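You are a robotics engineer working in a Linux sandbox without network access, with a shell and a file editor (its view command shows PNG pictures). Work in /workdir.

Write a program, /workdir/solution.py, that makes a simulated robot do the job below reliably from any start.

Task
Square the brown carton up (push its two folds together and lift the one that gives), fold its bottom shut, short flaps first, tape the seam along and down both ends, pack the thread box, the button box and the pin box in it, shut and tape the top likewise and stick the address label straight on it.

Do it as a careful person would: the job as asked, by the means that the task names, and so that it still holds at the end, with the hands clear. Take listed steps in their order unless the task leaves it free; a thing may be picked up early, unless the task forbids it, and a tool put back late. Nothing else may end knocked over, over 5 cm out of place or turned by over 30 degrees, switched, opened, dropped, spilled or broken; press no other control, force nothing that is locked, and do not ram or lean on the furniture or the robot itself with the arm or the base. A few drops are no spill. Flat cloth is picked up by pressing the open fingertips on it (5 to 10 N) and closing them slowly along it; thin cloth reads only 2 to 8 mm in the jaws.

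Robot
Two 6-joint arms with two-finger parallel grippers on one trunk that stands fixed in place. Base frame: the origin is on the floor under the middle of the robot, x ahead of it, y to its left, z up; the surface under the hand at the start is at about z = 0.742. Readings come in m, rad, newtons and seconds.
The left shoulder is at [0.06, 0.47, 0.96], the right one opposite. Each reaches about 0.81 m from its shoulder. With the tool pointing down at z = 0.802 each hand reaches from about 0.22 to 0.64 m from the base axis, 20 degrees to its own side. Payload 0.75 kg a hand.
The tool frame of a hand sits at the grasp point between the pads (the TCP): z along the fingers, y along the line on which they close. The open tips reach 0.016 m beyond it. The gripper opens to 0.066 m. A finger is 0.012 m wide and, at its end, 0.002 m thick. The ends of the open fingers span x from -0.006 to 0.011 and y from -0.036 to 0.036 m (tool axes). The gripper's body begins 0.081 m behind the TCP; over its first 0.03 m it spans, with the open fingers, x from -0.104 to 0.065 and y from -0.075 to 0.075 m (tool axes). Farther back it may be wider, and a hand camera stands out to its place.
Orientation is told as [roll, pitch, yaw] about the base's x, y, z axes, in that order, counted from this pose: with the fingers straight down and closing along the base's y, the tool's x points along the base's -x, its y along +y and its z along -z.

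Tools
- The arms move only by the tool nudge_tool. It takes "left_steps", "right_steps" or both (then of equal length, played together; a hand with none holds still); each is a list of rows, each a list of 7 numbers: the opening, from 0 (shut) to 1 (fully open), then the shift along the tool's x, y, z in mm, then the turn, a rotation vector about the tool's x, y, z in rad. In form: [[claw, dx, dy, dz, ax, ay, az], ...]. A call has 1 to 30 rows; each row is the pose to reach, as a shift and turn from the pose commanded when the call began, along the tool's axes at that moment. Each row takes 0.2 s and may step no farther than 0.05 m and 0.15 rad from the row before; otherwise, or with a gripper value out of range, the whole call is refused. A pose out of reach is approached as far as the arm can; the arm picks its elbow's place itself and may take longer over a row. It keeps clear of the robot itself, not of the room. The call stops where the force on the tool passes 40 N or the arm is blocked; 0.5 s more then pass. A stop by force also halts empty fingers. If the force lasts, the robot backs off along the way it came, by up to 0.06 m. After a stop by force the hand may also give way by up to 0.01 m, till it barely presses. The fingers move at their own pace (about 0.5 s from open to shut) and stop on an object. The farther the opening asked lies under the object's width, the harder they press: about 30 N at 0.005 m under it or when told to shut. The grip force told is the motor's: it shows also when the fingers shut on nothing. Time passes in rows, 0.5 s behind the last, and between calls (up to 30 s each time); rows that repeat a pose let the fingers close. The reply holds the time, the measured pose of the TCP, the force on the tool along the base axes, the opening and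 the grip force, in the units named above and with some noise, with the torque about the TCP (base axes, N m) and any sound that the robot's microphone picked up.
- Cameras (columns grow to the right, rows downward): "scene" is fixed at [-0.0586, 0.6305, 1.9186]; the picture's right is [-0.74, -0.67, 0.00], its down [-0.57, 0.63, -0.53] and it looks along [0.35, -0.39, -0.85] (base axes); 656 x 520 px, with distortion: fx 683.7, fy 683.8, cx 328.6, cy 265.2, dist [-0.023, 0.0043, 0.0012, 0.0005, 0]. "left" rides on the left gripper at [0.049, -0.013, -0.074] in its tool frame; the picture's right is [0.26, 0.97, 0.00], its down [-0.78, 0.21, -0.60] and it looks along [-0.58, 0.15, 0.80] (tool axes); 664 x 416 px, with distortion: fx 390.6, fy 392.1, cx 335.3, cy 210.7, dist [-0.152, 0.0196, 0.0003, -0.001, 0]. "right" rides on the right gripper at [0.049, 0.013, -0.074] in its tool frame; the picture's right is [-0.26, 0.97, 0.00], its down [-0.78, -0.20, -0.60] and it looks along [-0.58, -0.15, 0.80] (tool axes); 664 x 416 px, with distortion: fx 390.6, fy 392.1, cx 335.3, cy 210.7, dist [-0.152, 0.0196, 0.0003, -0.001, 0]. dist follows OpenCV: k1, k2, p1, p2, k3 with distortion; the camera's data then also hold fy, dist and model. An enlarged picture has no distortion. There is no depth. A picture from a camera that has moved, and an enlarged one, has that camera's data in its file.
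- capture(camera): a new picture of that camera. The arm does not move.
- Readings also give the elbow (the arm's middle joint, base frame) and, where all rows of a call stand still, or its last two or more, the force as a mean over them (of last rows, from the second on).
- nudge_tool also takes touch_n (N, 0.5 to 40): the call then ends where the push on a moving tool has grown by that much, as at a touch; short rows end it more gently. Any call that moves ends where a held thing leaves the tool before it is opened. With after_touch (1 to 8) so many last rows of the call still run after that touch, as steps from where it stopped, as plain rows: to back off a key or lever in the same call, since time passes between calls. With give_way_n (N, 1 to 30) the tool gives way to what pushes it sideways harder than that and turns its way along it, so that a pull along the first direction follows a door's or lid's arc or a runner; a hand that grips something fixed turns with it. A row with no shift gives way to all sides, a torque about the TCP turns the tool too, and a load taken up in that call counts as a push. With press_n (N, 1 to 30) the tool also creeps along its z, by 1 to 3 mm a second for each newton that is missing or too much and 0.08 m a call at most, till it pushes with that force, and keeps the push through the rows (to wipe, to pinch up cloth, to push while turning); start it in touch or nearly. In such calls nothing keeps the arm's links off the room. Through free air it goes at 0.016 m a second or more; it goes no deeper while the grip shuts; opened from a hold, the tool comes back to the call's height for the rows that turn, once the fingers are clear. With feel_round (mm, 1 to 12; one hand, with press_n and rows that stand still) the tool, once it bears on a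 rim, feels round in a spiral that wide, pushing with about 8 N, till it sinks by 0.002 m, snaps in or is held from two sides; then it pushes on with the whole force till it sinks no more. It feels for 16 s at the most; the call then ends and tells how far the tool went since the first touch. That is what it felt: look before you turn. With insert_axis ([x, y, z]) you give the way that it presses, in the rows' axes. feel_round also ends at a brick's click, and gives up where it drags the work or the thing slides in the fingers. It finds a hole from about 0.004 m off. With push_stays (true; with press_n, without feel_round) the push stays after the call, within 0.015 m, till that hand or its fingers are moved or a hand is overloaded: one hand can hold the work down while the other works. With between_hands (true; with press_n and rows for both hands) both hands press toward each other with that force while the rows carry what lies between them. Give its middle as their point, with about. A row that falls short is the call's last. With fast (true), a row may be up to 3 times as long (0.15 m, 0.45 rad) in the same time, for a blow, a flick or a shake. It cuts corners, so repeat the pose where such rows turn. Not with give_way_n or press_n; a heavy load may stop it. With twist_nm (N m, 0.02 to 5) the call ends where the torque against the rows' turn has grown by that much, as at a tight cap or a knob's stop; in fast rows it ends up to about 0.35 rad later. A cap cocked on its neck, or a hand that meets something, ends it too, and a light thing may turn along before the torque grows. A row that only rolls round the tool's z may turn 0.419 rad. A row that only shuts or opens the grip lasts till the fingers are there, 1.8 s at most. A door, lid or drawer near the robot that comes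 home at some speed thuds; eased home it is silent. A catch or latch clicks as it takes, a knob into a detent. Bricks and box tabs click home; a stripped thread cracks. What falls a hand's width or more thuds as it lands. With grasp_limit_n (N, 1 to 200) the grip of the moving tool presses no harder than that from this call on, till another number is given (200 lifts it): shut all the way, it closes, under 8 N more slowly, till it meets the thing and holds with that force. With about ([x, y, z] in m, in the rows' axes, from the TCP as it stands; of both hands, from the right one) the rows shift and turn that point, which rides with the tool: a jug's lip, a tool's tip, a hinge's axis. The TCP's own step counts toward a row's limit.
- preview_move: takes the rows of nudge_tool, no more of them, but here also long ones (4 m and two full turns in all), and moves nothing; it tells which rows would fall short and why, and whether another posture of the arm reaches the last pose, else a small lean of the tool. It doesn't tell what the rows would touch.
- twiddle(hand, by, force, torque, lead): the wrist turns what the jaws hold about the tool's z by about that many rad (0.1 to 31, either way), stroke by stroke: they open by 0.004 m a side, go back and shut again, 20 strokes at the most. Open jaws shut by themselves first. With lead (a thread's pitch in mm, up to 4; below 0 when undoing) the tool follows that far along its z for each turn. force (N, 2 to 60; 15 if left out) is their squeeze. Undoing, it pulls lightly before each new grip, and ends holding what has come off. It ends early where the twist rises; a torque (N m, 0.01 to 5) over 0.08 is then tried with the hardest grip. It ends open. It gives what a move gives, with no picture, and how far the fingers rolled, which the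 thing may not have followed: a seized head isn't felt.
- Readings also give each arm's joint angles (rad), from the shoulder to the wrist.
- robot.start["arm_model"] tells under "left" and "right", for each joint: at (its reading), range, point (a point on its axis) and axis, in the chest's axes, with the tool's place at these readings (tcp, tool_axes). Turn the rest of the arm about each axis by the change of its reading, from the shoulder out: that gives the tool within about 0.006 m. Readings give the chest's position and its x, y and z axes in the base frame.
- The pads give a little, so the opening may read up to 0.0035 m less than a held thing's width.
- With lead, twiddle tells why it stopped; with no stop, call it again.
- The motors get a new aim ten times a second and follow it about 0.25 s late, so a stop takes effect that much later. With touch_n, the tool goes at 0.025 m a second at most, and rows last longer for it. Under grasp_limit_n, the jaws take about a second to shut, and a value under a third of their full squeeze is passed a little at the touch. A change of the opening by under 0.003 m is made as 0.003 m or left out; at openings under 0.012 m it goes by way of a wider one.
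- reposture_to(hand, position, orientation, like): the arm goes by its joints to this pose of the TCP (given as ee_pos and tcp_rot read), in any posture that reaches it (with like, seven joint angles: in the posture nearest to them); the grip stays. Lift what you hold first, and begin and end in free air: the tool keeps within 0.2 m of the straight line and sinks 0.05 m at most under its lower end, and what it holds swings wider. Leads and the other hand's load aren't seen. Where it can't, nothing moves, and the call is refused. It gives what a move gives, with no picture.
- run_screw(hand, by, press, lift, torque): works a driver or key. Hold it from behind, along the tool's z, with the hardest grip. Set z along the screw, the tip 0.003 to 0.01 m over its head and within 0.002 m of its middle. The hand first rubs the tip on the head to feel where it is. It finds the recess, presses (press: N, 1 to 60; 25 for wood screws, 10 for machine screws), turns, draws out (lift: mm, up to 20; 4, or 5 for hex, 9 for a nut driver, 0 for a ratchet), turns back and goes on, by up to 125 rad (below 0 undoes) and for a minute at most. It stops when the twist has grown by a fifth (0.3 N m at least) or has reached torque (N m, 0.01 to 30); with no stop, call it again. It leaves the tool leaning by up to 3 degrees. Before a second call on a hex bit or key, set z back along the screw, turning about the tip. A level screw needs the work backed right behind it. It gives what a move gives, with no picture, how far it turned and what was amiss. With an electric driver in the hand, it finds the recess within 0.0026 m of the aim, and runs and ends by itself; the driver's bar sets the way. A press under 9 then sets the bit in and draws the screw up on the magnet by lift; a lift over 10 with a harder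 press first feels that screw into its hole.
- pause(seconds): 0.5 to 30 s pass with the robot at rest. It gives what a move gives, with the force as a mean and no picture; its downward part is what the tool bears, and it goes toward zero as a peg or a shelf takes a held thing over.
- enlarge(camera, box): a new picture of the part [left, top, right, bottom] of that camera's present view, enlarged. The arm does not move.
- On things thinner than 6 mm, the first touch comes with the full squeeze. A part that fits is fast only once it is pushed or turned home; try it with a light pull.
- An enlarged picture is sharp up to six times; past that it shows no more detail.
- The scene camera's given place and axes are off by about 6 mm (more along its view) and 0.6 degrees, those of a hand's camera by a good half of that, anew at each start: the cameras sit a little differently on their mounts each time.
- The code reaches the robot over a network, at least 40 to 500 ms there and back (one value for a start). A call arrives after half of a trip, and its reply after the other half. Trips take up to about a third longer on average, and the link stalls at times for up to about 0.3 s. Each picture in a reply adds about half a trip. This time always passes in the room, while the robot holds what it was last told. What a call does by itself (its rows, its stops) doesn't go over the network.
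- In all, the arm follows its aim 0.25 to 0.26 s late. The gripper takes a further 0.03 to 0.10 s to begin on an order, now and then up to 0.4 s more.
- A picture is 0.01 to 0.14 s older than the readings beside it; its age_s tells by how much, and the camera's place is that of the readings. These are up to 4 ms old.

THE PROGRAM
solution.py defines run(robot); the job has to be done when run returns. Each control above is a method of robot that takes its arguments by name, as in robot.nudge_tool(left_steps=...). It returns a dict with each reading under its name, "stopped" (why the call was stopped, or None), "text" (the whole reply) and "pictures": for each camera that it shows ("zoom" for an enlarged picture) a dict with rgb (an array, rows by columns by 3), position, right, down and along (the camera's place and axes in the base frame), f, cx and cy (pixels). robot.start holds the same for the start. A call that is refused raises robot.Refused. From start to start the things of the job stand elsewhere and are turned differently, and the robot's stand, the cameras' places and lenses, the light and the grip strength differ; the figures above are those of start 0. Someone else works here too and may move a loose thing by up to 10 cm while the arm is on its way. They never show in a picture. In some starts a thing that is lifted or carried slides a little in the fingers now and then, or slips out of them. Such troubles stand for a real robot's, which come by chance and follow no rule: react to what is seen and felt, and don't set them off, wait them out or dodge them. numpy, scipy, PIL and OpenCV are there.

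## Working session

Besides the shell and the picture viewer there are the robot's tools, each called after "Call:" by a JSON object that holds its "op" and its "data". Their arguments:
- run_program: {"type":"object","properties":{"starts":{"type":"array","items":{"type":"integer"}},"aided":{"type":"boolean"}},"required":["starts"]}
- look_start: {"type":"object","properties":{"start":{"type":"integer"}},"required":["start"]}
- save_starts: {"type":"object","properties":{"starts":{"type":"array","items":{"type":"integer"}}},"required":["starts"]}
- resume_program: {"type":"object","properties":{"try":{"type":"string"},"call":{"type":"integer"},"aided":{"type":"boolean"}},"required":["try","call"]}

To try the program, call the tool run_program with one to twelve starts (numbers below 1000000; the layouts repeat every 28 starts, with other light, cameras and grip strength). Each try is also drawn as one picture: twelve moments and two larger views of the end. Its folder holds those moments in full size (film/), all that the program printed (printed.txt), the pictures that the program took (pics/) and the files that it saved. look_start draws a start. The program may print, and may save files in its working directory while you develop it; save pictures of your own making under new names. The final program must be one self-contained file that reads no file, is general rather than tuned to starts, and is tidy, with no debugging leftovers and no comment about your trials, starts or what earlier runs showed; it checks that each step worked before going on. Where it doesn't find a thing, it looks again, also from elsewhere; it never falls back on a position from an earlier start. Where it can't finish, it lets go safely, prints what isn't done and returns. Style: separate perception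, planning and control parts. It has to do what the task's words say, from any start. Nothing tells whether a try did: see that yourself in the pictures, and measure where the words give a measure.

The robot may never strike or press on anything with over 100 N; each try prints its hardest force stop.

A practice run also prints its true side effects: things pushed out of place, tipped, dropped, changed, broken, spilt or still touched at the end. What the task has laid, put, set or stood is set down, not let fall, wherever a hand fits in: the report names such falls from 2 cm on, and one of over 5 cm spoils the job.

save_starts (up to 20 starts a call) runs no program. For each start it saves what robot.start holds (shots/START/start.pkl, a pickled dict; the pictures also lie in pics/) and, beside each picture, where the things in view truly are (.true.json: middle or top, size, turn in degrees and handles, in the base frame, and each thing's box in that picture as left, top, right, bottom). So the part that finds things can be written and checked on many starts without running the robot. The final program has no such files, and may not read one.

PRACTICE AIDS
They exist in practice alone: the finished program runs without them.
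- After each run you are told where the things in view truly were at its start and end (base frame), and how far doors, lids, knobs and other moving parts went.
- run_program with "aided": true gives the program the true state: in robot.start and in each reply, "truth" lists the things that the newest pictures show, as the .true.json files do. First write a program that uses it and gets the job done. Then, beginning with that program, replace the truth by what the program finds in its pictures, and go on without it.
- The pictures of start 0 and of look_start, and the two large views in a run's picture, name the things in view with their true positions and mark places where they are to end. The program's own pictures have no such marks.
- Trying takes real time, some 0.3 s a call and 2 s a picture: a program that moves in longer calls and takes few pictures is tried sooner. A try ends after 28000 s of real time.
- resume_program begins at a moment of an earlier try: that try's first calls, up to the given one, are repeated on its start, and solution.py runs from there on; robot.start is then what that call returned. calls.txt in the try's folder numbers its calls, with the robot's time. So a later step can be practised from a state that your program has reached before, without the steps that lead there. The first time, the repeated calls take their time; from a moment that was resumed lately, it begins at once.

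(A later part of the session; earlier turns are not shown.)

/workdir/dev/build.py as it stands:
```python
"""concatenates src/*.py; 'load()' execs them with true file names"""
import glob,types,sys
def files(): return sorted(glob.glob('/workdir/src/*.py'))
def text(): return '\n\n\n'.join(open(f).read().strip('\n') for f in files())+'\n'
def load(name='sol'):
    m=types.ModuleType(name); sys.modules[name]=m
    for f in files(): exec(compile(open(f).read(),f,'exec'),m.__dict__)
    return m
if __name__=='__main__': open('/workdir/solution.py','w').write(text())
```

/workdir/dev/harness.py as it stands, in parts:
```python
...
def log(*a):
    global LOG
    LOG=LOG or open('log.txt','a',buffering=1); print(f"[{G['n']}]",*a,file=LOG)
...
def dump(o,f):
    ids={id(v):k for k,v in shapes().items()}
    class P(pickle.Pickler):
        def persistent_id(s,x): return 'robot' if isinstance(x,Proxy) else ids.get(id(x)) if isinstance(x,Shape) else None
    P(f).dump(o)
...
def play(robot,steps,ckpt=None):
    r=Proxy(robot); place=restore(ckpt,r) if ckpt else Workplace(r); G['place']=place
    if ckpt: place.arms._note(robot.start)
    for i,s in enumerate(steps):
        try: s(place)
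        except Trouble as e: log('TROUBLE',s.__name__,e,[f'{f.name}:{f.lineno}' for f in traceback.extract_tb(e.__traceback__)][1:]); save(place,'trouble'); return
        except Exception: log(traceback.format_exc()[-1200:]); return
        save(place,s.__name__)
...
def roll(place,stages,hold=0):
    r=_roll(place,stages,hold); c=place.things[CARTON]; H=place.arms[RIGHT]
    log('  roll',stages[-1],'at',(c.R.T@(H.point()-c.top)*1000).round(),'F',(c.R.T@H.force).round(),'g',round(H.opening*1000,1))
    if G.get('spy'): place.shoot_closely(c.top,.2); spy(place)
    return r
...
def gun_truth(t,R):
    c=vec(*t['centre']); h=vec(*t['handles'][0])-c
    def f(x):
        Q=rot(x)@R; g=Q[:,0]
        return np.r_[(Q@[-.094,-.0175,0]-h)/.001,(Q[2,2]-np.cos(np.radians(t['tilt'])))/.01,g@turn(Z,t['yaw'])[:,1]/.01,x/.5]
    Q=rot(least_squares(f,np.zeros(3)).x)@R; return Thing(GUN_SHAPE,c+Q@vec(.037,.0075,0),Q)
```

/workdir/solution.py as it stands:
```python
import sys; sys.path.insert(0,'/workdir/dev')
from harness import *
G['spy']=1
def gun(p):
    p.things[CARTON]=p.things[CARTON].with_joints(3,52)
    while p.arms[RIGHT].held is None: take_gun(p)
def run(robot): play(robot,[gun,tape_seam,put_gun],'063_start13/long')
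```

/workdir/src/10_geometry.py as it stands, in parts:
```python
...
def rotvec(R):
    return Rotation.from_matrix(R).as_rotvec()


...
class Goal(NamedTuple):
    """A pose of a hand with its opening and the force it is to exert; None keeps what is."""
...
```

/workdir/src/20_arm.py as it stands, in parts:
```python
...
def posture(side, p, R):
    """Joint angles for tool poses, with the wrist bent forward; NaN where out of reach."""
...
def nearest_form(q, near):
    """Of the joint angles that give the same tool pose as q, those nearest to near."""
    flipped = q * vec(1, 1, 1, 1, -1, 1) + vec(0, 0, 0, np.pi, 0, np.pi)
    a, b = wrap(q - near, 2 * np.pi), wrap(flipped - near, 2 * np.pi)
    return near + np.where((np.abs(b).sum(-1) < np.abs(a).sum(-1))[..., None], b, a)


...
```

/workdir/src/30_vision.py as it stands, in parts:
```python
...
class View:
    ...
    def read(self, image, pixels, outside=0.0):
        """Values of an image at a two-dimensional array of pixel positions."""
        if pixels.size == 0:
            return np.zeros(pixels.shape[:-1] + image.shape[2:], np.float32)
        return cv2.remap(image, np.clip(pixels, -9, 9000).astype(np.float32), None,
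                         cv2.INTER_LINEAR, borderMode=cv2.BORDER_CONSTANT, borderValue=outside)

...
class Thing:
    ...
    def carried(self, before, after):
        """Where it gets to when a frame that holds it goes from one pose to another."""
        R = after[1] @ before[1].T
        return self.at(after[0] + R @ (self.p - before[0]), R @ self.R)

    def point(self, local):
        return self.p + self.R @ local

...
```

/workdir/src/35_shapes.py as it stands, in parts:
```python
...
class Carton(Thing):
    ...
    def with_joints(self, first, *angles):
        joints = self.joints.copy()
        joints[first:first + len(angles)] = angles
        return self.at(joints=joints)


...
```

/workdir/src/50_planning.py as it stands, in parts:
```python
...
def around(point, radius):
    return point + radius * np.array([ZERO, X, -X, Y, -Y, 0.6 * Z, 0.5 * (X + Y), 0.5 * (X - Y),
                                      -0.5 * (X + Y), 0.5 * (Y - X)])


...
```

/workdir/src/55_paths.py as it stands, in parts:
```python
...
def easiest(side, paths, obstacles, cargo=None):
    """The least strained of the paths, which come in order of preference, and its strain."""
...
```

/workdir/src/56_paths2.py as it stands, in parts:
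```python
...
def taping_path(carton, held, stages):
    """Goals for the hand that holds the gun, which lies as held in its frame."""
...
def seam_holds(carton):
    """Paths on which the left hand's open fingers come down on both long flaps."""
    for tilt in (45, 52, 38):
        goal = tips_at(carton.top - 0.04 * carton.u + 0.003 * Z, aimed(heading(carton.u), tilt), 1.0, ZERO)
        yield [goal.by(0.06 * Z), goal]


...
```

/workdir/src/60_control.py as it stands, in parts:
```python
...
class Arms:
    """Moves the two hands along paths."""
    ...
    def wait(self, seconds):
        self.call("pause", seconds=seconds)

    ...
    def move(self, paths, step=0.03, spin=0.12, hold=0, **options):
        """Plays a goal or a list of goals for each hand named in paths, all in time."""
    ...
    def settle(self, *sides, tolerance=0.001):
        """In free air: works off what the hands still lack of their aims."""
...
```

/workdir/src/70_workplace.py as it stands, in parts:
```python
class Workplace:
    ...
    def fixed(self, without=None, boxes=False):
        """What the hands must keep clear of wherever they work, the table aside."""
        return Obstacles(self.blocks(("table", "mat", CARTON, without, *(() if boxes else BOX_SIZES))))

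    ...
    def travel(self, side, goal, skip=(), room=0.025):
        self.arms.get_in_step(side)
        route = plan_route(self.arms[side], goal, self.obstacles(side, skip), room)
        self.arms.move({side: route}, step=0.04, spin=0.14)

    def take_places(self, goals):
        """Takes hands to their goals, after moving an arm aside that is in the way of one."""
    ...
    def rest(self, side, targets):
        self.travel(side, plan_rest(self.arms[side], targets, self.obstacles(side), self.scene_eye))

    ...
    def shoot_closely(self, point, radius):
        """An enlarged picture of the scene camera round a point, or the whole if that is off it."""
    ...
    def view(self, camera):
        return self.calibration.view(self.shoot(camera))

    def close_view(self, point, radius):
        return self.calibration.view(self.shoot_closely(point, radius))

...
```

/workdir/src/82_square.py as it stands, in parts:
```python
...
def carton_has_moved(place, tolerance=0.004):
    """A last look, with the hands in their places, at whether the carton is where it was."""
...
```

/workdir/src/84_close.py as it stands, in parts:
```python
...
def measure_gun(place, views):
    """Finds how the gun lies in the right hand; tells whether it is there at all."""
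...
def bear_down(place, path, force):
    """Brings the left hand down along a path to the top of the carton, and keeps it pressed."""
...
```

View /workdir/view/a.png

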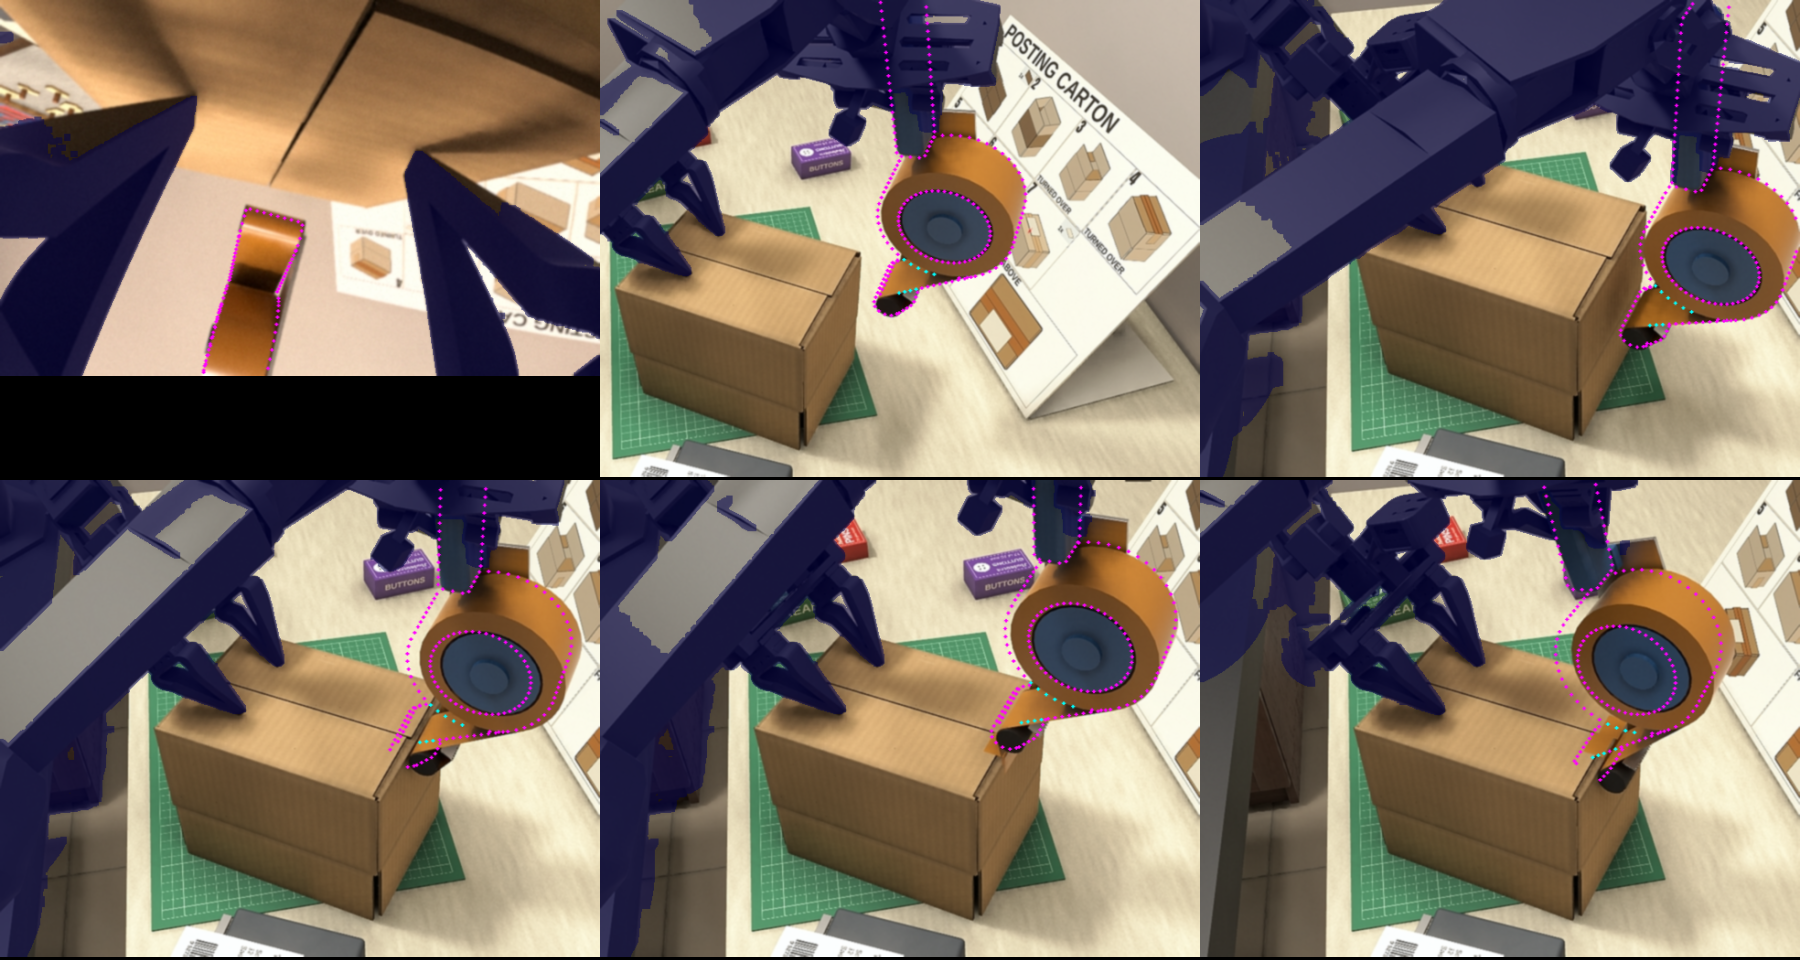

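```bash
cd /workdir && grep -v "^ *angles\|check\|^$" runs/052_start15/log.txt | cut -c1-230 | grep -v "lbf\|ltf" | head -70; grep -n "def go" -A32 dev/lib.py | head -70
```

```text
[406] held l p[ 0.3993 -0.0216  0.8598] e[ -7 -10   5] r[-2  0  0] F[-1 -2 16] g66 | r p[ 0.4529 -0.33    1.0054] e[3 0 5] r[ 1 -1  0] F[6 2 0] g7 | 
[416] carried r p[ 0.5954 -0.1251  1.0637] e[ 2  2 -6] r[-1  0  0] F[19 10 -1] g22 | 
      roller uvz [171. -16.  35.] inhand [ 4. -7.  1.] axis [-5.  7.] beta 79.0 []
[418] near r p[ 0.5927 -0.1302  0.9857] e[3 1 1] r[0 0 0] F[-2 -1 -1] g22 | 
      roller uvz [148.  -2. -49.] inhand [ 1. -1.  1.] axis [-1.  1.] beta 87.0 []
[420] near r p[ 0.5842 -0.1207  0.981 ] e[ 4  2 -3] r[0 0 0] F[15  6 -6] g22 | 
      roller uvz [132.   4. -53.] inhand [1. 0. 0.] axis [-1.  0.] beta 88.0 []
CKPT near call 421
   ! 422 ['heard: rip, snap, rip']
[423] wall r p[ 0.566  -0.1042  1.0243] e[-4 11 -8] r[-1 -1  2] F[  7  -1 -12] g22 | 
      roller uvz [116.   7. -10.] inhand [0. 1. 1.] axis [2. 0.] beta 85.0 []
[425] corner r p[ 0.5623 -0.1043  1.0495] e[ 1  4 -7] r[0 1 0] F[ 6  4 -8] g22 | 
      roller uvz [109.   3.  16.] inhand [-5.  1.  0.] axis [ 5. -0.] beta 86.0 []
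[427] in r p[ 0.5399 -0.0903  1.0522] e[ 4  0 -5] r[ 0  0 -1] F[15 10 -4] g22 | 
      roller uvz [91.  6. 18.] inhand [-0.  1.  0.] axis [-0. -1.] beta 84.0 []
   ! 428 ['heard: rip, rip, rip']
[429] top r p[ 0.4759 -0.0445  1.0456] e[ 6 -2 -4] r[-1 -1  0] F[8 6 4] g22 | 
      roller uvz [26.  3. 14.] inhand [-3.  1. -0.] axis [ 3. -0.] beta 79.0 []
   ! 438 ['heard: rip, rip, rip']
[439] far r p[0.3657 0.0388 1.0427] e[ 8  0 -4] r[-2 -2  0] F[-2 -8  4] g22 | 
      roller uvz [-82.   5.  14.] inhand [-4.  1. -1.] axis [4. 1.] beta 69.0 []
   ! 440 ['heard: rip']
[441] turn r p[0.2657 0.1115 0.979 ] e[4 3 0] r[ 0 -2 -1] F[  0 -14  -1] g22 | 
      roller uvz [-95.   5.  15.] inhand [-4.  0. -1.] axis [1. 2.] beta 30.0 []
CKPT turn call 441
[443] round r p[0.2443 0.1327 0.934 ] e[16  0 -2] r[ 2 -1 -2] F[ -2 -11   0] g22 | 
      roller uvz [-116.    7.  -19.] inhand [-4.  0. -3.] axis [-0.  1.] beta 26.0 []
   ! 444 ['heard: rip, rip, snap, rip']
[445] down r p[0.2408 0.1358 0.8937] e[15  1  2] r[ 2 -2 -2] F[ -3 -12   2] g22 | 
      roller uvz [-116.    8.  -52.] inhand [-4.  0. -4.] axis [-0.  1.] beta 23.0 []
   ! 446 ['heard: rip, snap']
[447] cut r p[0.3005 0.091  0.9568] e[18 -2 -7] r[ 0 -2 -2] F[ -1  15 -10] g22 | 
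      roller uvz [-119.    5.  -59.] inhand [-5. -0. -5.] axis [2. 2.] beta 54.0 []
[450] up r p[0.3216 0.0726 1.0561] e[ 4  4 -6] r[-1 -1 -1] F[  1   4 -11] g22 | 
      roller uvz [-151.    9.   25.] inhand [-5.  2. -4.] axis [ 5. -0.] beta 73.0 []
[456] back r p[ 0.4855 -0.0497  1.0702] e[ 5  1 -3] r[-1  0 -1] F[-9 -9 -6] g22 | 
      roller uvz [95. 19. 42.] inhand [-3.  6. -2.] axis [ 4. -3.] beta 62.0 []
CKPT put call 463
{'name': 'address label', 'centre': [0.354, -0.325, 0.815], 'size': [0.062, 0.1, 0.0], 'yaw': -98.0, 'tilt': 0, 'foot_top_z': [0.814, 0.816]} {'name': 'label feeder', 'centre': [0.386, -0.329, 0.777], 'size': [0.12, 0.118, 0.075],
95:    def go(s,left=None,right=None,v=0.03,w=0.12,hold=0,**opt):
96-        """left/right: (p,R[,grip[,push]]) or list of these, of equal length"""
97-        W={h:(x if isinstance(x,list) else [x]) for h,x in (('left',left),('right',right)) if x is not None}
98-        cur={h:(*s.aim[h],s.grip[h],s.push[h]) for h in W}; path={h:[] for h in W}
99-        for i in range(len(next(iter(W.values())))):
100-            n=1; nx={}
101-            for h in W:
102-                t=tuple(W[h][i])+(None,)*3; nx[h]=tuple(c if a is None else A(a,float) for a,c in zip(t,cur[h]))
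103-                n=max(n,*(int(np.ceil(x-1e-6)) for x in (np.linalg.norm(nx[h][0]-cur[h][0])/v,np.linalg.norm(lg(cur[h][1].T@nx[h][1]))/w,np.linalg.norm(nx[h][3]-cur[h][3])/4)))
104-            for h in W:
105-                (p0,Ra,g0,f0),(p1,Rb,g1,f1)=cur[h],nx[h]; d=lg(Ra.T@Rb)
106-                path[h]+=[(p0+(p1-p0)*k/n,Ra@rv(d*k/n),g1,f0+(f1-f0)*k/n) for k in range(1,n+1)]
107-            cur=nx
108-        C={}
109-        for h in W:
110-            path[h]+=[path[h][-1]]*hold; q=ik(h,*s.aim[h],s.q(h)); d=s.dir[h]; C[h]=[]; prev=s.cmd[h]; f0=s.push[h]
111-            for i,(p,R,g,f) in enumerate(path[h]):
112-                q2=ik(h,p,R,q)
113-                if q2 is None or (q2<LO).any() or (q2>HI).any(): raise RuntimeError(f'{h} unreachable row {i}/{len(path[h])} {p} {q2}')
114-                if np.abs(q2-q).max()>.6: log('   fast joint',h,i,q,q2)
115-                d=np.clip(d+(q2-q)/.003,-1,1) if s.mem.get('at'+h) is not None else np.clip(d+(q2-q+jac(h,q2)[:3].T@(f-f0)/KP)/.003,-1,1); q=q2; f0=f
116-                pc,Rc=fk(h,q+(jac(h,q).T@np.r_[f,np.cross(R@s.mem.get('at'+h,np.zeros(3)),f)]-grav(h,q))/KP+FR*d+s.bias[h])
117-                e=pc-prev[0]; t=lg(prev[1].T@Rc); prev=(prev[0]+e*min(1,.049/max(1e-9,np.linalg.norm(e))),prev[1]@rv(t*min(1,.148/max(1e-9,np.linalg.norm(t)))))
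118-                C[h].append((*prev,g,d))
119-        N=len(path[h]); k=int(np.ceil(N/30)); m=int(np.ceil(N/k))
120-        for a in range(0,N,m):
121-            kw=dict(opt)
122-            for h in W:
123-                p0,Ra=s.cmd[h]
124-                kw[h+'_steps']=[[float(g),*map(float,1000*Ra.T@(p-p0)),*map(float,lg(Ra.T@R))] for p,R,g,d in C[h][a:a+m]]
125-            r=s.call('nudge_tool',**kw)
126-            extra=[l[:130] for l in r['text'].split('\n') if l and not l.startswith(SKIP) and 'as much as was asked' not in l]
127-            if extra: log('   !',s.n,extra)
--
142:    def goq(s,h,p,R,g=None,near=None,**k):
143-        q0=ik(h,*s.aim[h],s.q(h)); q1=ik(h,p,R,q0 if near is None else near); n=int(np.abs(q1-q0).max()/.08)+1
144-        return s.go(**{h:[(*fk(h,q0+(q1-q0)*i/n),g) for i in range(1,n+1)]},**k)
145-    def by(s,h,d,**k): return s.go(**{h:(s.aim[h][0]+d,None)},**k)
146-    def feel(s,h,d,dist=.03,step=.003):
147-        """steps along d till the hand stays behind; returns where it stopped"""
148-        d=unit(d); s.by(h,step*d); lag0=(s.aim[h][0]-s.pose(h)[0])@d
149-        for i in range(int(dist/step)):
150-            s.by(h,step*d); lag=(s.aim[h][0]-s.pose(h)[0])@d
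151-            if lag-lag0>step*.9: log('      feel',h,s.pose(h)[0],round(lag*1000,1),s.force(h).round(1)); return s.pose(h)[0]
152-            lag0=min(lag,lag0+.0005)
153-    def show(s,tag='',*hs):
154-        o=f'[{s.n}] {tag} '
155-        for h in hs or SH:
156-            p,R=s.pose(h); o+=f"{h[0]} p{p} e{np.round((p-s.aim[h][0])*1000).astype(int)} r{np.round(np.degrees(lg(R@s.aim[h][1].T))).astype(int)} F{s.force(h).round().astype(int)} g{s.last[h+'_grip_width']*1000:.0f} | "
157-        log(o)
158-    def truth(s): return {t['name']:t for t in s.last.get('truth',[])}
159-    def cap(s,c='scene'):
160-        r=s.call('capture',camera=c); s.last=dict(s.last,truth=r.get('truth',[])); return r['pictures'][c]
161-    def zoom(s,p,rad,c='scene',cam=None):
162-        cam=cam or s.mem['scene']; d=A(p)-cam['position']; z=d@cam['along']; u=cam['f']*(d@cam['right'])/z+cam['cx']; v=cam['f']*(d@cam['down'])/z+cam['cy']; k=cam['f']*rad/z
163-        H,Wd=cam['rgb'].shape[:2]
164-        r=s.call('enlarge',camera=c,box=[int(max(0,u-k*1.25)),int(max(0,v-k)),int(min(Wd,u+k*1.25)),int(min(H,v+k))]); s.last=dict(s.last,truth=r.get('truth',[])); return r['pictures']['zoom']
165-    def angles(s,tag=''):
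166-        T=s.truth(); o=' '.join(f"{''.join(w[0] if w!='back' else 'K' for w in n.split()[2:])}={t['now']:.0f}" for n,t in sorted(T.items()) if 'now' in t and (abs(t['now'])>.9 and 'back wall' not in n))
167-        c=T.get('brown carton'); log('     ',tag,o, (c['centre'],c['yaw'],c['tilt']) if c else '')
168-def tip(p,R,d=0.016): return A(p,float)-d*R[:,2]
169-def tube(b):
170-    """truth: A corner on the table, u, v, wall angle"""
171-    b.cap(); T=b.truth(); c=T['brown carton']; u=Rz(c['yaw'])[:,0]; C=A(c['centre']); C[2]=.7454
172-    th=T['brown carton left wall']['now'] if 'brown carton left wall' in T else 180-T['brown carton back wall']['now']
173-    return C-.1*u,u,np.cross(Z,u),th,c['yaw']
174-def wall(u,t): t=np.radians(t); return np.cos(t)*u+np.sin(t)*Z
```

```bash
cd /workdir && grep -l "press_n" runs/*/solution.py | head; grep -h -i "crept\|creep\|pushes with\|press" runs/*/log.txt | cut -c1-250 | sort | uniq -c | sort -rn | head -12; grep -n "def press" -A14 dev/lib.py; head -c 600 runs/064_start13/calls.txt; ls runs/064_start13
```

```text
      1 [96] press l p[0.4709 0.1939 0.7637] e[-1 -4  2] r[0 0 0] F[-1  4 -3] g0 | r p[ 0.4625 -0.0695  0.89  ] e[ 0 -1  0] r[0 0 0] F[11  4  4] g0 | 
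      1 [56] press r p[ 0.5421 -0.0976  0.9758] e[-1  1 -1] r[0 1 0] F[1 0 7] g22 | 
      1 [52] press r p[ 0.5424 -0.0972  0.9758] e[-1  2 -1] r[0 0 0] F[-2 -3  1] g22 | 
      1 [199] press r p[ 0.5074 -0.0673  1.1195] e[ 2 -2  0] r[0 0 0] F[8 6 5] g22 | 
      1 CKPT press call 53
      1 CKPT press call 199
1 1.0 s reposture_to
2 4.3 s nudge_tool
3 5.5 s reposture_to
4 9.9 s nudge_tool
5 14.2 s nudge_tool
6 14.6 s capture
7 15.8 s enlarge
8 20.0 s nudge_tool
9 20.4 s capture
10 25.5 s nudge_tool
11 26.0 s capture
12 31.2 s nudge_tool
13 31.6 s capture
14 36.0 s nudge_tool
15 36.4 s capture
16 42.9 s nudge_tool
17 43.3 s capture
18 47.4 s nudge_tool
19 51.1 s nudge_tool
20 51.5 s capture
21 56.7 s nudge_tool
22 61.6 s nudge_tool
23 62.0 s capture
24 64.5 s nudge_tool
25 65.0 s capture
26 69.5 s nudge_tool
27 73.9 s nudge_tool
28 77.8 s nudge_tool
29 83.5 s nudge_tool
30 84.0 s capture
31 89.7 s nucalls.txt
film
film.png
gun.pkl
log.txt
pics
printed.txt
shots.pkl
solution.py
trouble.pkl
```

```bash
cd /workdir && cat > solution.py <<'E'
import sys; sys.path.insert(0,'/workdir/dev')
from harness import *
G['spy']=1
def near(place):
    arms, hand, carton = place.arms, place.arms[RIGHT], place.things[CARTON]
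    hold = easiest(LEFT, seam_holds(carton), place.fixed())[0]
    place.take_places({LEFT: hold[0], RIGHT: taping_path(carton, hand.held, TAPE_NEAR)[0]})
    carton_has_moved(place)
    bear_down(place, hold, 16)
    place.things[CARTON] = carton = place.things[CARTON].with_joints(UPPER, 90, 90, 90, 90)
    measure_gun(place, [place.view(LEFT), place.close_view(hand.point() + 0.07 * Z, 0.2)])
    roll(place,((0.14,-.04,88,0,0),(0.125,-.04,88,0,0)))
    arms.settle(RIGHT); st(place,'settled')
def st(place,tag):
    place.shoot_closely(place.things[CARTON].top+.1*place.things[CARTON].u,.15); c=place.things[CARTON]; H=place.arms[RIGHT]
    g=H.held.carried(HOME,H.pose); t=gun_truth(G['seen']['blue tape gun'],g.R)
    log(tag,'est',(c.R.T@(g.point(ROLLER)-c.top)*1000).round(),'true',(c.R.T@(t.point(ROLLER)-c.top)*1000).round(),'rot',np.degrees(rotvec(g.R.T@t.R)).round(1),'F',(c.R.T@H.force).round(),'sent-read',(c.R.T@(H.sent[0]-H.read[0])*1000).round())
def txt(): log('   T:',[l for l in G['last']['text'].split('\n') if not l.startswith(('left','right','chest','time','truth'))][:8])
def wall(place):
    arms,H,c=place.arms,place.arms[RIGHT],place.things[CARTON]
    ax=(H.sent[1].T@-c.u).tolist()
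    arms.move({RIGHT:H.aim},hold=2,press_n=5,insert_axis=ax); txt(); log(G['last']['time_s']); st(place,'pressed')
    arms.wait(1); st(place,'after')
    arms.move({RIGHT:taping_path(c,H.held,((0.125,-.002,88,0,0),))},step=.004,press_n=5,insert_axis=ax); txt(); log(G['last']['time_s']); st(place,'up')
def run(robot): play(robot,[near,wall],'064_start13/gun')
E
```

```text
(no output)
```

Call:
{"op": "resume_program", "data": {"try": "064_start13", "call": 266, "aided": true}}

```text
start 13: the program ran to its end; ended at 691 s after 23 calls; force stops 0; side effects: pc carton back bottom is still touched; pc carton front bottom is still touched; pc gun is still touched; picture: runs/065_start13/film.png
truly, at the start (base frame, m): brown carton middle [0.397, 0.148, 0.744], turned 2.0 degrees; thread box middle [0.38, 0.367, 0.757], turned -45.0 degrees; brown carton inside top [0.398, 0.106, 0.815], turned 2.0 degrees; button box middle [0.61, 0.355, 0.756], turned -111.0 degrees; pin box middle [0.405, 0.516, 0.753], turned 100.0 degrees; address label middle [0.338, -0.191, 0.815], turned -117.0 degrees; brown carton left bottom flap middle [0.369, 0.067, 0.75], turned to 0.0 degrees (shut 90.0, open 0.0); brown carton front bottom flap middle [0.399, 0.064, 0.744], turned to 0.0 degrees (shut 90.0, open 0.0); brown carton left wall middle [0.367, 0.147, 0.75], turned to 2.0 degrees (shut 90.0, open 0.0); label feeder middle [0.368, -0.206, 0.777], turned -117.0 degrees; brown carton left top flap middle [0.364, 0.227, 0.75], turned to 0.0 degrees (shut 90.0, open 0.0); brown carton front top flap middle [0.394, 0.232, 0.744], turned to 0.0 degrees (shut 90.0, open 0.0); brown carton back top flap middle [0.534, 0.236, 0.753], turned to 0.0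 degrees (shut 90.0, open 0.0); brown carton back bottom flap middle [0.539, 0.068, 0.753], turned to 0.0 degrees (shut 90.0, open 0.0); brown carton back wall middle [0.536, 0.152, 0.753], turned to 178.0 degrees (shut 90.0, open 0.0); brown carton right bottom flap middle [0.569, 0.073, 0.746], turned to -0.0 degrees (shut 90.0, open 0.0)
truly, at the end (base frame, m): brown carton middle [0.384, -0.064, 0.861], turned -34.0 degrees; brown carton inside top [0.424, -0.005, 0.903], turned -34.0 degrees; button box middle [0.595, 0.389, 0.756], turned -171.0 degrees; pin box middle [0.405, 0.516, 0.753], turned 100.0 degrees; address label middle [0.338, -0.191, 0.815], turned -117.0 degrees; brown carton left bottom flap middle [0.371, 0.031, 0.905], turned to 90.0 degrees (shut 90.0, open 0.0); brown carton front bottom flap middle [0.404, -0.035, 0.909], turned to 90.3 degrees (shut 90.0, open 0.0); brown carton back bottom flap middle [0.448, 0.023, 0.909], turned to 90.3 degrees (shut 90.0, open 0.0); blue tape gun middle [0.553, -0.094, 1.03], turned -49.0 degrees; brown carton left wall middle [0.342, 0.052, 0.861], turned to 88.4 degrees (shut 90.0, open 0.0); brown carton back wall middle [0.468, 0.052, 0.861], turned to 91.6 degrees (shut 90.0, open 0.0); brown carton right bottom flap middle [0.481, -0.043, 0.905], turned to 90.0 degrees (shut 90.0, open 0.0); brown carton left top flap middle [0.342, 0.052, 0.781], turned to -0.0 degrees (shut 90.0, open 0.0); brown carton right wall middle [0.51, -0.063, 0.861], turned to 88.4 degrees (shut 90.0, open 0.0); brown carton front top flap middle [0.384, -0.064, 0.777], turned to 1.3 degrees (shut 90.0, open 0.0); brown carton right top flap middle [0.51, -0.064, 0.781], turned to 0.0 degrees (shut 90.0, open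 0.0)
truly, parts that move: brown carton left bottom flap turns from 90 (shut) to 0 (open) degrees: 0 at the start, 0 to 90 on the way, 90 at the end; brown carton front bottom flap turns from 90 (shut) to 0 (open) degrees: 0 at the start, 0 to 90.3 on the way, 90.3 at the end; brown carton left wall turns from 90 (shut) to 0 (open) degrees: 2 at the start, 2 to 88.4 on the way, 88.4 at the end; brown carton left top flap turns from 90 (shut) to 0 (open) degrees: 0 at the start, 0 to 0 on the way, -0 at the end; brown carton front top flap turns from 90 (shut) to 0 (open) degrees: 0 at the start, 0 to 2 on the way, 1.3 at the end; brown carton back top flap turns from 90 (shut) to 0 (open) degrees: 0 at the start, -0.4 to 0.3 on the way, 0.3 at the end; brown carton back bottom flap turns from 90 (shut) to 0 (open) degrees: 0 at the start, 0 to 90.3 on the way, 90.3 at the end; brown carton back wall turns from 90 (shut) to 0 (open) degrees: 178 at the start, 91.6 to 178 on the way, 91.6 at the end
```

```bash
cd /workdir && cut -c1-700 runs/065*/log.txt
```

```text
[272] track [ 0.428 -0.008  0.861] -34 [89. 50. 86. 51. 85.] 0.82
[272]    true (array([ 0.425, -0.007,  0.861]), -34.0) Kbf=52 fbf=53 ftf=2 lbf=88 rbf=88 rw=88 ([0.383, -0.065, 0.861], -34.0, 90)
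[275] bear [ 0.0031 -0.0019  0.003 ]
[277] gun 0.63 [ 1. -0. -3.] [0. 2. 0.]
[278]   roll (0.125, -0.04, 88, 0, 0) at [124.   1. -47.] F [10. 25.  0.] g 21.8
[279]    true  Kbf=90 fbf=90 ftf=1 lbf=90 lw=88 rbf=90 rw=88 ([0.384, -0.064, 0.861], -34.0, 90)
[279]       [('blue tape gun', array([168.,   4.,  92.]), [0.307, 0.125, 0.058], -34.0, 90)]
[283] settled est [124.   0. -34.] true [121.   5. -38.] rot [-0.6  0.6  0.1] F [ -6. -16.  -9.] sent-read [-1.  2. 20.]
[283] CKPT near t=0 real=52
[284]    T: []
[284] 684.3
[285] pressed est [117.   2. -38.] true [113.   4. -42.] rot [-0.5  0.2 -0.3] F [ 6. 12.  1.] sent-read [ 6. -1. 24.]
[287] after est [117.   2. -38.] true [113.   4. -43.] rot [-0.6  0.1 -0.3] F [ 3. 10.  0.] sent-read [ 6. -1. 24.]
[288]    T: []
[288] 690.6
[289] up est [113.  -8. -20.] true [114.  -3. -24.] rot [0.7 0.6 1.1] F [  6.   7. -10.] sent-read [17. -0. 42.]
[289] CKPT wall t=0 real=65
```

```bash
cd /workdir && for r in 040 041 042 043 044; do echo "== $r"; grep -v "^ *angles\|check\|^$" runs/${r}_start15/log.txt | grep "heard\|roller\|\] wall\|\] up\|\] near\|\] corner\|\] on\|press" | cut -c1-150 | head -24; grep -n "at(.11[0-9]" runs/${r}_start15/solution.py | cut -c1-220 | head -4; done
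```

```text
== 040
      roller uvz [177.  54. -12.] inhand [ 3. 13.  3.] axis [ -1. -13.] beta 82.0 []
[190] near l p[0.3783 0.0037 0.9282] e[-3 -3  5] r[-1  0  0] F[ 0 -3 13] g66 | r p[ 0.5551 -0.0968  1.0568] e[ 0  2 -1] r[0 0 0] F[15 11  2] g22 | 
      roller uvz [132.   1. -48.] inhand [-1.  0. -0.] axis [ 1. -0.] beta 86.0 []
[193] wall l p[0.3783 0.0038 0.9281] e[-3 -3  5] r[-1  0  0] F[ 1 -2 14] g66 | r p[ 0.5367 -0.0833  1.0529] e[-2  4 -7] r[-1  0  1] F[16  7 -3] g22 | 
      roller uvz [114.   2. -52.] inhand [1. 0. 1.] axis [-0.  0.] beta 84.0 []
[197] up l p[0.3783 0.0039 0.928 ] e[-3 -3  5] r[-1  0  0] F[ 0 -4 14] g66 | r p[ 0.5332 -0.0832  1.0842] e[-6  4  0] r[-1 -1  2] F[-12 -13 -12] g22 |
      roller uvz [116.   0. -20.] inhand [0. 0. 1.] axis [2. 0.] beta 83.0 []
   ! 199 ['heard: rip']
      roller uvz [112.  -6.   4.] inhand [1. 0. 1.] axis [-1.  1.] beta 84.0 []
      roller uvz [108.  -9.   7.] inhand [ 1. -0.  3.] axis [-1.  1.] beta 78.0 []
11:    b.go(right=[at(.115,-.045,85),at(.115,-.045,85,(-5,0))],v=.005); gun_state(b,'wall'); look(); b.call('pause',seconds=1)
12:    b.go(right=at(.115,-.02,85,(-5,0)),v=.005); gun_state(b,'up'); look()
13:    b.go(right=[at(.115,0,85,(-5,0)),at(.111,.011,85,(-4,-4)),at(.1,.015,85,(0,-7))],v=.005); gun_state(b,'edge'); look()
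== 041
[192] wall l p[0.3782 0.0036 0.928 ] e[-3 -3  5] r[-1  0  0] F[ 0 -4 14] g66 | r p[ 0.5366 -0.0838  1.0468] e[ -2   4 -13] r[-1  0  2] F[24 12  0] g22
      roller uvz [116.  -2. -58.] inhand [0. 0. 1.] axis [1. 1.] beta 83.0 []
[194] up l p[0.3782 0.0037 0.928 ] e[-3 -3  5] r[-1  0  0] F[ 1 -3 13] g66 | r p[ 0.5342 -0.0828  1.1008] e[-5  5 -4] r[-1 -1  2] F[-14 -14 -13] g22 |
      roller uvz [115.   2.  -4.] inhand [3. 0. 1.] axis [-1.  0.] beta 83.0 []
   ! 195 ['heard: rip']
      roller uvz [106.  -4.   9.] inhand [-0.  0.  1.] axis [1. 1.] beta 83.0 []
      roller uvz [107.  -4.   9.] inhand [2. 1. 5.] axis [0. 1.] beta 67.0 []
   ! 201 ['heard: rip']
      roller uvz [10.  2. 14.] inhand [2. 0. 3.] axis [0. 0.] beta 71.0 []
      roller uvz [10.  1. 14.] inhand [ 2. -0.  3.] axis [-0. -0.] beta 72.0 []
   ! 209 ['heard: rip, rip']
      roller uvz [-6. -0. 14.] inhand [ 0.  0. -0.] axis [1. 0.] beta 76.0 []
   ! 216 ['heard: rip, rip, rip']
      roller uvz [-57.  -3.  14.] inhand [ 0. -0. -0.] axis [1. 1.] beta 54.0 []
   ! 219 ['heard: rip, rip, rip']
      roller uvz [-106.   -3.   13.] inhand [ 0.  0. -1.] axis [2. 1.] beta 34.0 []
   ! 222 ['heard: rip, rip']
      roller uvz [-98.  -2.  12.] inhand [ 1. -0.  1.] axis [-1.  1.] beta 26.0 []
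   ! 225 ['heard: rip']
      roller uvz [-78. -10.  15.] inhand [-9. -4.  8.] axis [ 1. 13.] beta 14.0 []
10:    G('wall',[at(.115,-.045,85),at(.115,-.045,85,(-5,0))],0)
11:    G('up',[at(.115,0,85,(-5,2))],0)
12:    G('edge',[at(.111,.012,85,(-4,2)),at(.1,.017,85,(-3,0))])
== 042
[195] wall r p[ 0.5388 -0.0849  1.0662] e[0 3 7] r[0 0 1] F[17  8  2] g22 | 
      roller uvz [116.   2. -38.] inhand [-1. -0.  1.] axis [ 2. -0.] beta 84.0 []
[199] up r p[ 0.5399 -0.0878  1.1258] e[ 2 -1 -1] r[0 0 0] F[5 3 2] g22 | 
      roller uvz [114.   1.  21.] inhand [ 0. -0.  0.] axis [-1. -0.] beta 85.0 []
      roller uvz [93. -0. 30.] inhand [ 1. -0.  0.] axis [-2. -0.] beta 84.0 []
      roller uvz [85.  4. 14.] inhand [ 1.  0. -0.] axis [-2.  0.] beta 80.0 []
      roller uvz [16.  1. 15.] inhand [ 1.  0. -0.] axis [-3.  0.] beta 71.0 []
   ! 215 ['heard: rip']
   ! 221 ['heard: rip']
      roller uvz [-45.   1.  19.] inhand [-0.  0. -1.] axis [-3. -1.] beta 51.0 []
   ! 225 ['heard: snap, rip']
      roller uvz [-111.    0.    6.] inhand [ 0. -0. -2.] axis [-2. -1.] beta 34.0 []
12:    G('wall',[at(.115,-.045,85),at(.115,-.045,85,(-3,0))],0,u)
13:    G('up',[at(.115,-.005,85,(-3,0)),at(.115,.005,85,(-1,0)),at(.114,.022,85)],1,0*u)
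== 043
      roller uvz [120.   1. -84.] inhand [ 0. -0. -0.] axis [-0. -0.] beta 88.0 []
      roller uvz [115.   2. -71.] inhand [3. 0. 1.] axis [-1.  0.] beta 87.0 []
   ! 196 ['heard: rip']
      roller uvz [115.   2. -43.] inhand [-0.  0.  3.] axis [2. 0.] beta 85.0 []
   ! 198 ['heard: rip']
      roller uvz [115.   8. -22.] inhand [2. 0. 5.] axis [ 1. -1.] beta 83.0 []
   ! 200 ['heard: rip']
      roller uvz [114.   3.  -5.] inhand [-0.  0.  5.] axis [ 4. -0.] beta 83.0 []
[203] corner r p[ 0.5204 -0.0709  1.1225] e[-13  13  -2] r[1 1 1] F[ -1  -2 -10] g22 | 
      roller uvz [84.  4. 17.] inhand [2. 0. 1.] axis [-1.  0.] beta 87.0 []
   ! 205 ['heard: rip']
      roller uvz [87.  1. 15.] inhand [-1. -0.  0.] axis [ 0. -0.] beta 82.0 []
   ! 208 ['heard: rip, rip']
      roller uvz [37. -0. 14.] inhand [ 0.  0. -0.] axis [-0. -0.] beta 79.0 []
      roller uvz [28. -0. 27.] inhand [-0.  0. -0.] axis [0. 0.] beta 80.0 []
      roller uvz [28. -1. 50.] inhand [ 2. -0. -0.] axis [-2. -0.] beta 80.0 []
      roller uvz [29. -2. 66.] inhand [ 0. -0. -0.] axis [-1.  0.] beta 65.0 []
      roller uvz [ 27.  -3. 101.] inhand [ 1. -0. -1.] axis [-2. -1.] beta 51.0 []
14:    G('5',[at(.116,-.08,88,(-5,0)),at(.116,-.06,88,(-5,0))],hold=3)
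15:    G('7',[at(.116,-.06,88,(-7,0)),at(.116,-.04,88,(-7,0))],hold=3)
16:    G('9',[at(.116,-.04,88,(-9,0)),at(.116,-.02,88,(-9,0))],hold=3)
17:    G('9',[at(.116,-.002,88,(-9,0))],hold=3)
== 044
   ! 192 ['heard: rip']
[193] wall r p[ 0.5412 -0.0856  1.1006] e[-7  8 -1] r[0 0 2] F[-13 -15 -13] g22 | 
      roller uvz [117.   3.  -4.] inhand [2. 0. 3.] axis [ 0. -0.] beta 85.0 []
   ! 194 ['heard: rip']
      roller uvz [114. -10.  -1.] inhand [1. 0. 2.] axis [-1.  2.] beta 79.0 []
   ! 196 ['heard: rip']
      roller uvz [112. -17.  -2.] inhand [1. 0. 6.] axis [-1.  3.] beta 68.0 []
   ! 198 ['heard: snap']
      roller uvz [-59.  -5.   3.] inhand [-0.  0. -0.] axis [-1.  2.] beta 67.0 []
      roller uvz [-77.   0.  12.] inhand [1. 0. 0.] axis [-2. -1.] beta 30.0 []
      roller uvz [-77.   3.   7.] inhand [ 0.  0. -0.] axis [-3. -1.] beta 27.0 []
      roller uvz [-59.   8.  -6.] inhand [ 2. -0.  2.] axis [-4. -2.] beta 22.0 []
      roller uvz [-59.  11. -19.] inhand [3. 0. 3.] axis [-3. -3.] beta 37.0 []
      roller uvz [-59.  12. -32.] inhand [3. 0. 4.] axis [-4. -3.] beta 52.0 []
      roller uvz [-65.  10. -44.] inhand [3. 1. 4.] axis [-5. -2.] beta 67.0 []
      roller uvz [-72.  18. -32.] inhand [3. 1. 4.] axis [-5. -3.] beta 61.0 []
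[223] up r p[0.3001 0.067  1.1344] e[0 0 0] r[-1  0  0] F[ -6 -19 -13] g22 | 
      roller uvz [-142.   -3.   27.] inhand [-1. -0. -2.] axis [1. 1.] beta 77.0 []
   ! 228 ['heard: thud', 'stopped in row 22 (right hand): the held thing left the tool; the commanded pose is now the measured one']
13:    G('wall',[at(.118,-.05,88),at(.116,-.05,88,(-7,0)),at(.116,-.002,88,(-7,0))],hold=2)
14:    G('in',[at(.113,.009,88,(-4,0)),at(.105,.019,86,(-2,0)),at(.097,.016,84,(-1,-4)),at(.09,.014,82,(0,-12))])
```

```bash
cd /workdir && cat >> dev/harness.py <<'E'
_send=Arms._send
def send(s,rows,options):
    before={h:s[h].read_q.copy() for h in rows}
    _send(s,rows,options)
    with open('moves.pkl','ab') as f:
        for h,row in rows.items():
            H=s[h]; qs=[nearest_form(posture(h,c.p,c.R),H.read_q) for c in row[-3:]]
            pickle.dump(dict(n=G['n'],side=h,sent=qs,read=H.read_q,before=before[h],rub=H.rubbing,load=H.load,centre=H.load_centre,push=H.aim.push,bias=H.bias,step=H.in_step,opt=bool(options),off=H.offsets,aim=H.aimed_q),f)
Arms._send=send
E
cat > solution.py <<'E'
import sys; sys.path.insert(0,'/workdir/dev')
from harness import *
def ident(place):
    arms, hand, carton = place.arms, place.arms[RIGHT], place.things[CARTON]
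    rnd=np.random.default_rng(1); place.rest(LEFT,around(carton.top,.15))
    for st in ((0.18,0.0,88,0,0),(0.02,.1,78,0,0),(-.06,.1,45,0,0)):
        g=taping_path(carton,hand.held,(st,))[0]; place.travel(RIGHT,g)
        for i in range(26):
            d=rnd.normal(size=3)*.012*(rnd.random(3)<.7); w=rnd.normal(size=3)*.04*(i%3==0)
            try: arms.move({RIGHT:Goal(g.p+d,rot(w)@g.R)},step=.006 if i%2 else .003,spin=.03)
            except Trouble as e: log(e)
def run(robot): play(robot,[ident],'064_start13/gun')
E
```

```text
(no output)
```

Call:
{"op": "resume_program", "data": {"try": "064_start13", "call": 266, "aided": true}}

```text
start 13: the program ran to its end; ended at 742 s after 43 calls; force stops 14, the hardest at 40 N; side effects: pc gun is still touched; picture: runs/066_start13/film.png
truly, at the start (base frame, m): brown carton middle [0.397, 0.148, 0.744], turned 2.0 degrees; thread box middle [0.38, 0.367, 0.757], turned -45.0 degrees; brown carton inside top [0.398, 0.106, 0.815], turned 2.0 degrees; button box middle [0.61, 0.355, 0.756], turned -111.0 degrees; pin box middle [0.405, 0.516, 0.753], turned 100.0 degrees; address label middle [0.338, -0.191, 0.815], turned -117.0 degrees; brown carton left bottom flap middle [0.369, 0.067, 0.75], turned to 0.0 degrees (shut 90.0, open 0.0); brown carton front bottom flap middle [0.399, 0.064, 0.744], turned to 0.0 degrees (shut 90.0, open 0.0); brown carton left wall middle [0.367, 0.147, 0.75], turned to 2.0 degrees (shut 90.0, open 0.0); label feeder middle [0.368, -0.206, 0.777], turned -117.0 degrees; brown carton left top flap middle [0.364, 0.227, 0.75], turned to 0.0 degrees (shut 90.0, open 0.0); brown carton front top flap middle [0.394, 0.232, 0.744], turned to 0.0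 degrees (shut 90.0, open 0.0); brown carton back top flap middle [0.534, 0.236, 0.753], turned to 0.0 degrees (shut 90.0, open 0.0); brown carton back bottom flap middle [0.539, 0.068, 0.753], turned to 0.0 degrees (shut 90.0, open 0.0); brown carton back wall middle [0.536, 0.152, 0.753], turned to 178.0 degrees (shut 90.0, open 0.0); brown carton right bottom flap middle [0.569, 0.073, 0.746], turned to -0.0 degrees (shut 90.0, open 0.0)
truly, at the end (base frame, m): brown carton middle [0.383, -0.065, 0.861], turned -34.0 degrees; thread box middle [0.32, 0.381, 0.757], turned 14.0 degrees; brown carton inside top [0.424, -0.005, 0.903], turned -34.0 degrees; button box middle [0.595, 0.389, 0.756], turned -171.0 degrees; pin box middle [0.405, 0.516, 0.753], turned 100.0 degrees; address label middle [0.338, -0.191, 0.815], turned -117.0 degrees; blue tape gun middle [0.457, -0.027, 1.151], turned -25.0 degrees; brown carton back bottom flap middle [0.452, 0.029, 0.931], turned to 51.7 degrees (shut 90.0, open 0.0); brown carton front bottom flap middle [0.399, -0.041, 0.931], turned to 53.1 degrees (shut 90.0, open 0.0); brown carton right bottom flap middle [0.481, -0.043, 0.906], turned to 88.0 degrees (shut 90.0, open 0.0); brown carton left bottom flap middle [0.37, 0.03, 0.906], turned to 88.1 degrees (shut 90.0, open 0.0); brown carton back wall middle [0.467, 0.052, 0.861], turned to 91.6 degrees (shut 90.0, open 0.0); brown carton right wall middle [0.51, -0.064, 0.861], turned to 88.4 degrees (shut 90.0, open 0.0); brown carton left wall middle [0.341, 0.051, 0.861], turned to 88.4 degrees (shut 90.0, open 0.0); brown carton back top flap middle [0.468, 0.052, 0.777], turned to -0.4 degrees (shut 90.0, open 0.0); brown carton right top flap middle [0.509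, -0.064, 0.781], turned to 0.0 degrees (shut 90.0, open 0.0)
truly, parts that move: brown carton left bottom flap turns from 90 (shut) to 0 (open) degrees: 0 at the start, 0 to 88.1 on the way, 88.1 at the end; brown carton front bottom flap turns from 90 (shut) to 0 (open) degrees: 0 at the start, 0 to 53.1 on the way, 53.1 at the end; brown carton left wall turns from 90 (shut) to 0 (open) degrees: 2 at the start, 2 to 88.4 on the way, 88.4 at the end; brown carton left top flap turns from 90 (shut) to 0 (open) degrees: 0 at the start, 0 to 0 on the way, 0 at the end; brown carton front top flap turns from 90 (shut) to 0 (open) degrees: 0 at the start, 0 to 2 on the way, 2 at the end; brown carton back top flap turns from 90 (shut) to 0 (open) degrees: 0 at the start, -0.4 to 0 on the way, -0.4 at the end; brown carton back bottom flap turns from 90 (shut) to 0 (open) degrees: 0 at the start, 0 to 51.7 on the way, 51.7 at the end; brown carton back wall turns from 90 (shut) to 0 (open) degrees: 178 at the start, 91.6 to 178 on the way, 91.6 at the end
```

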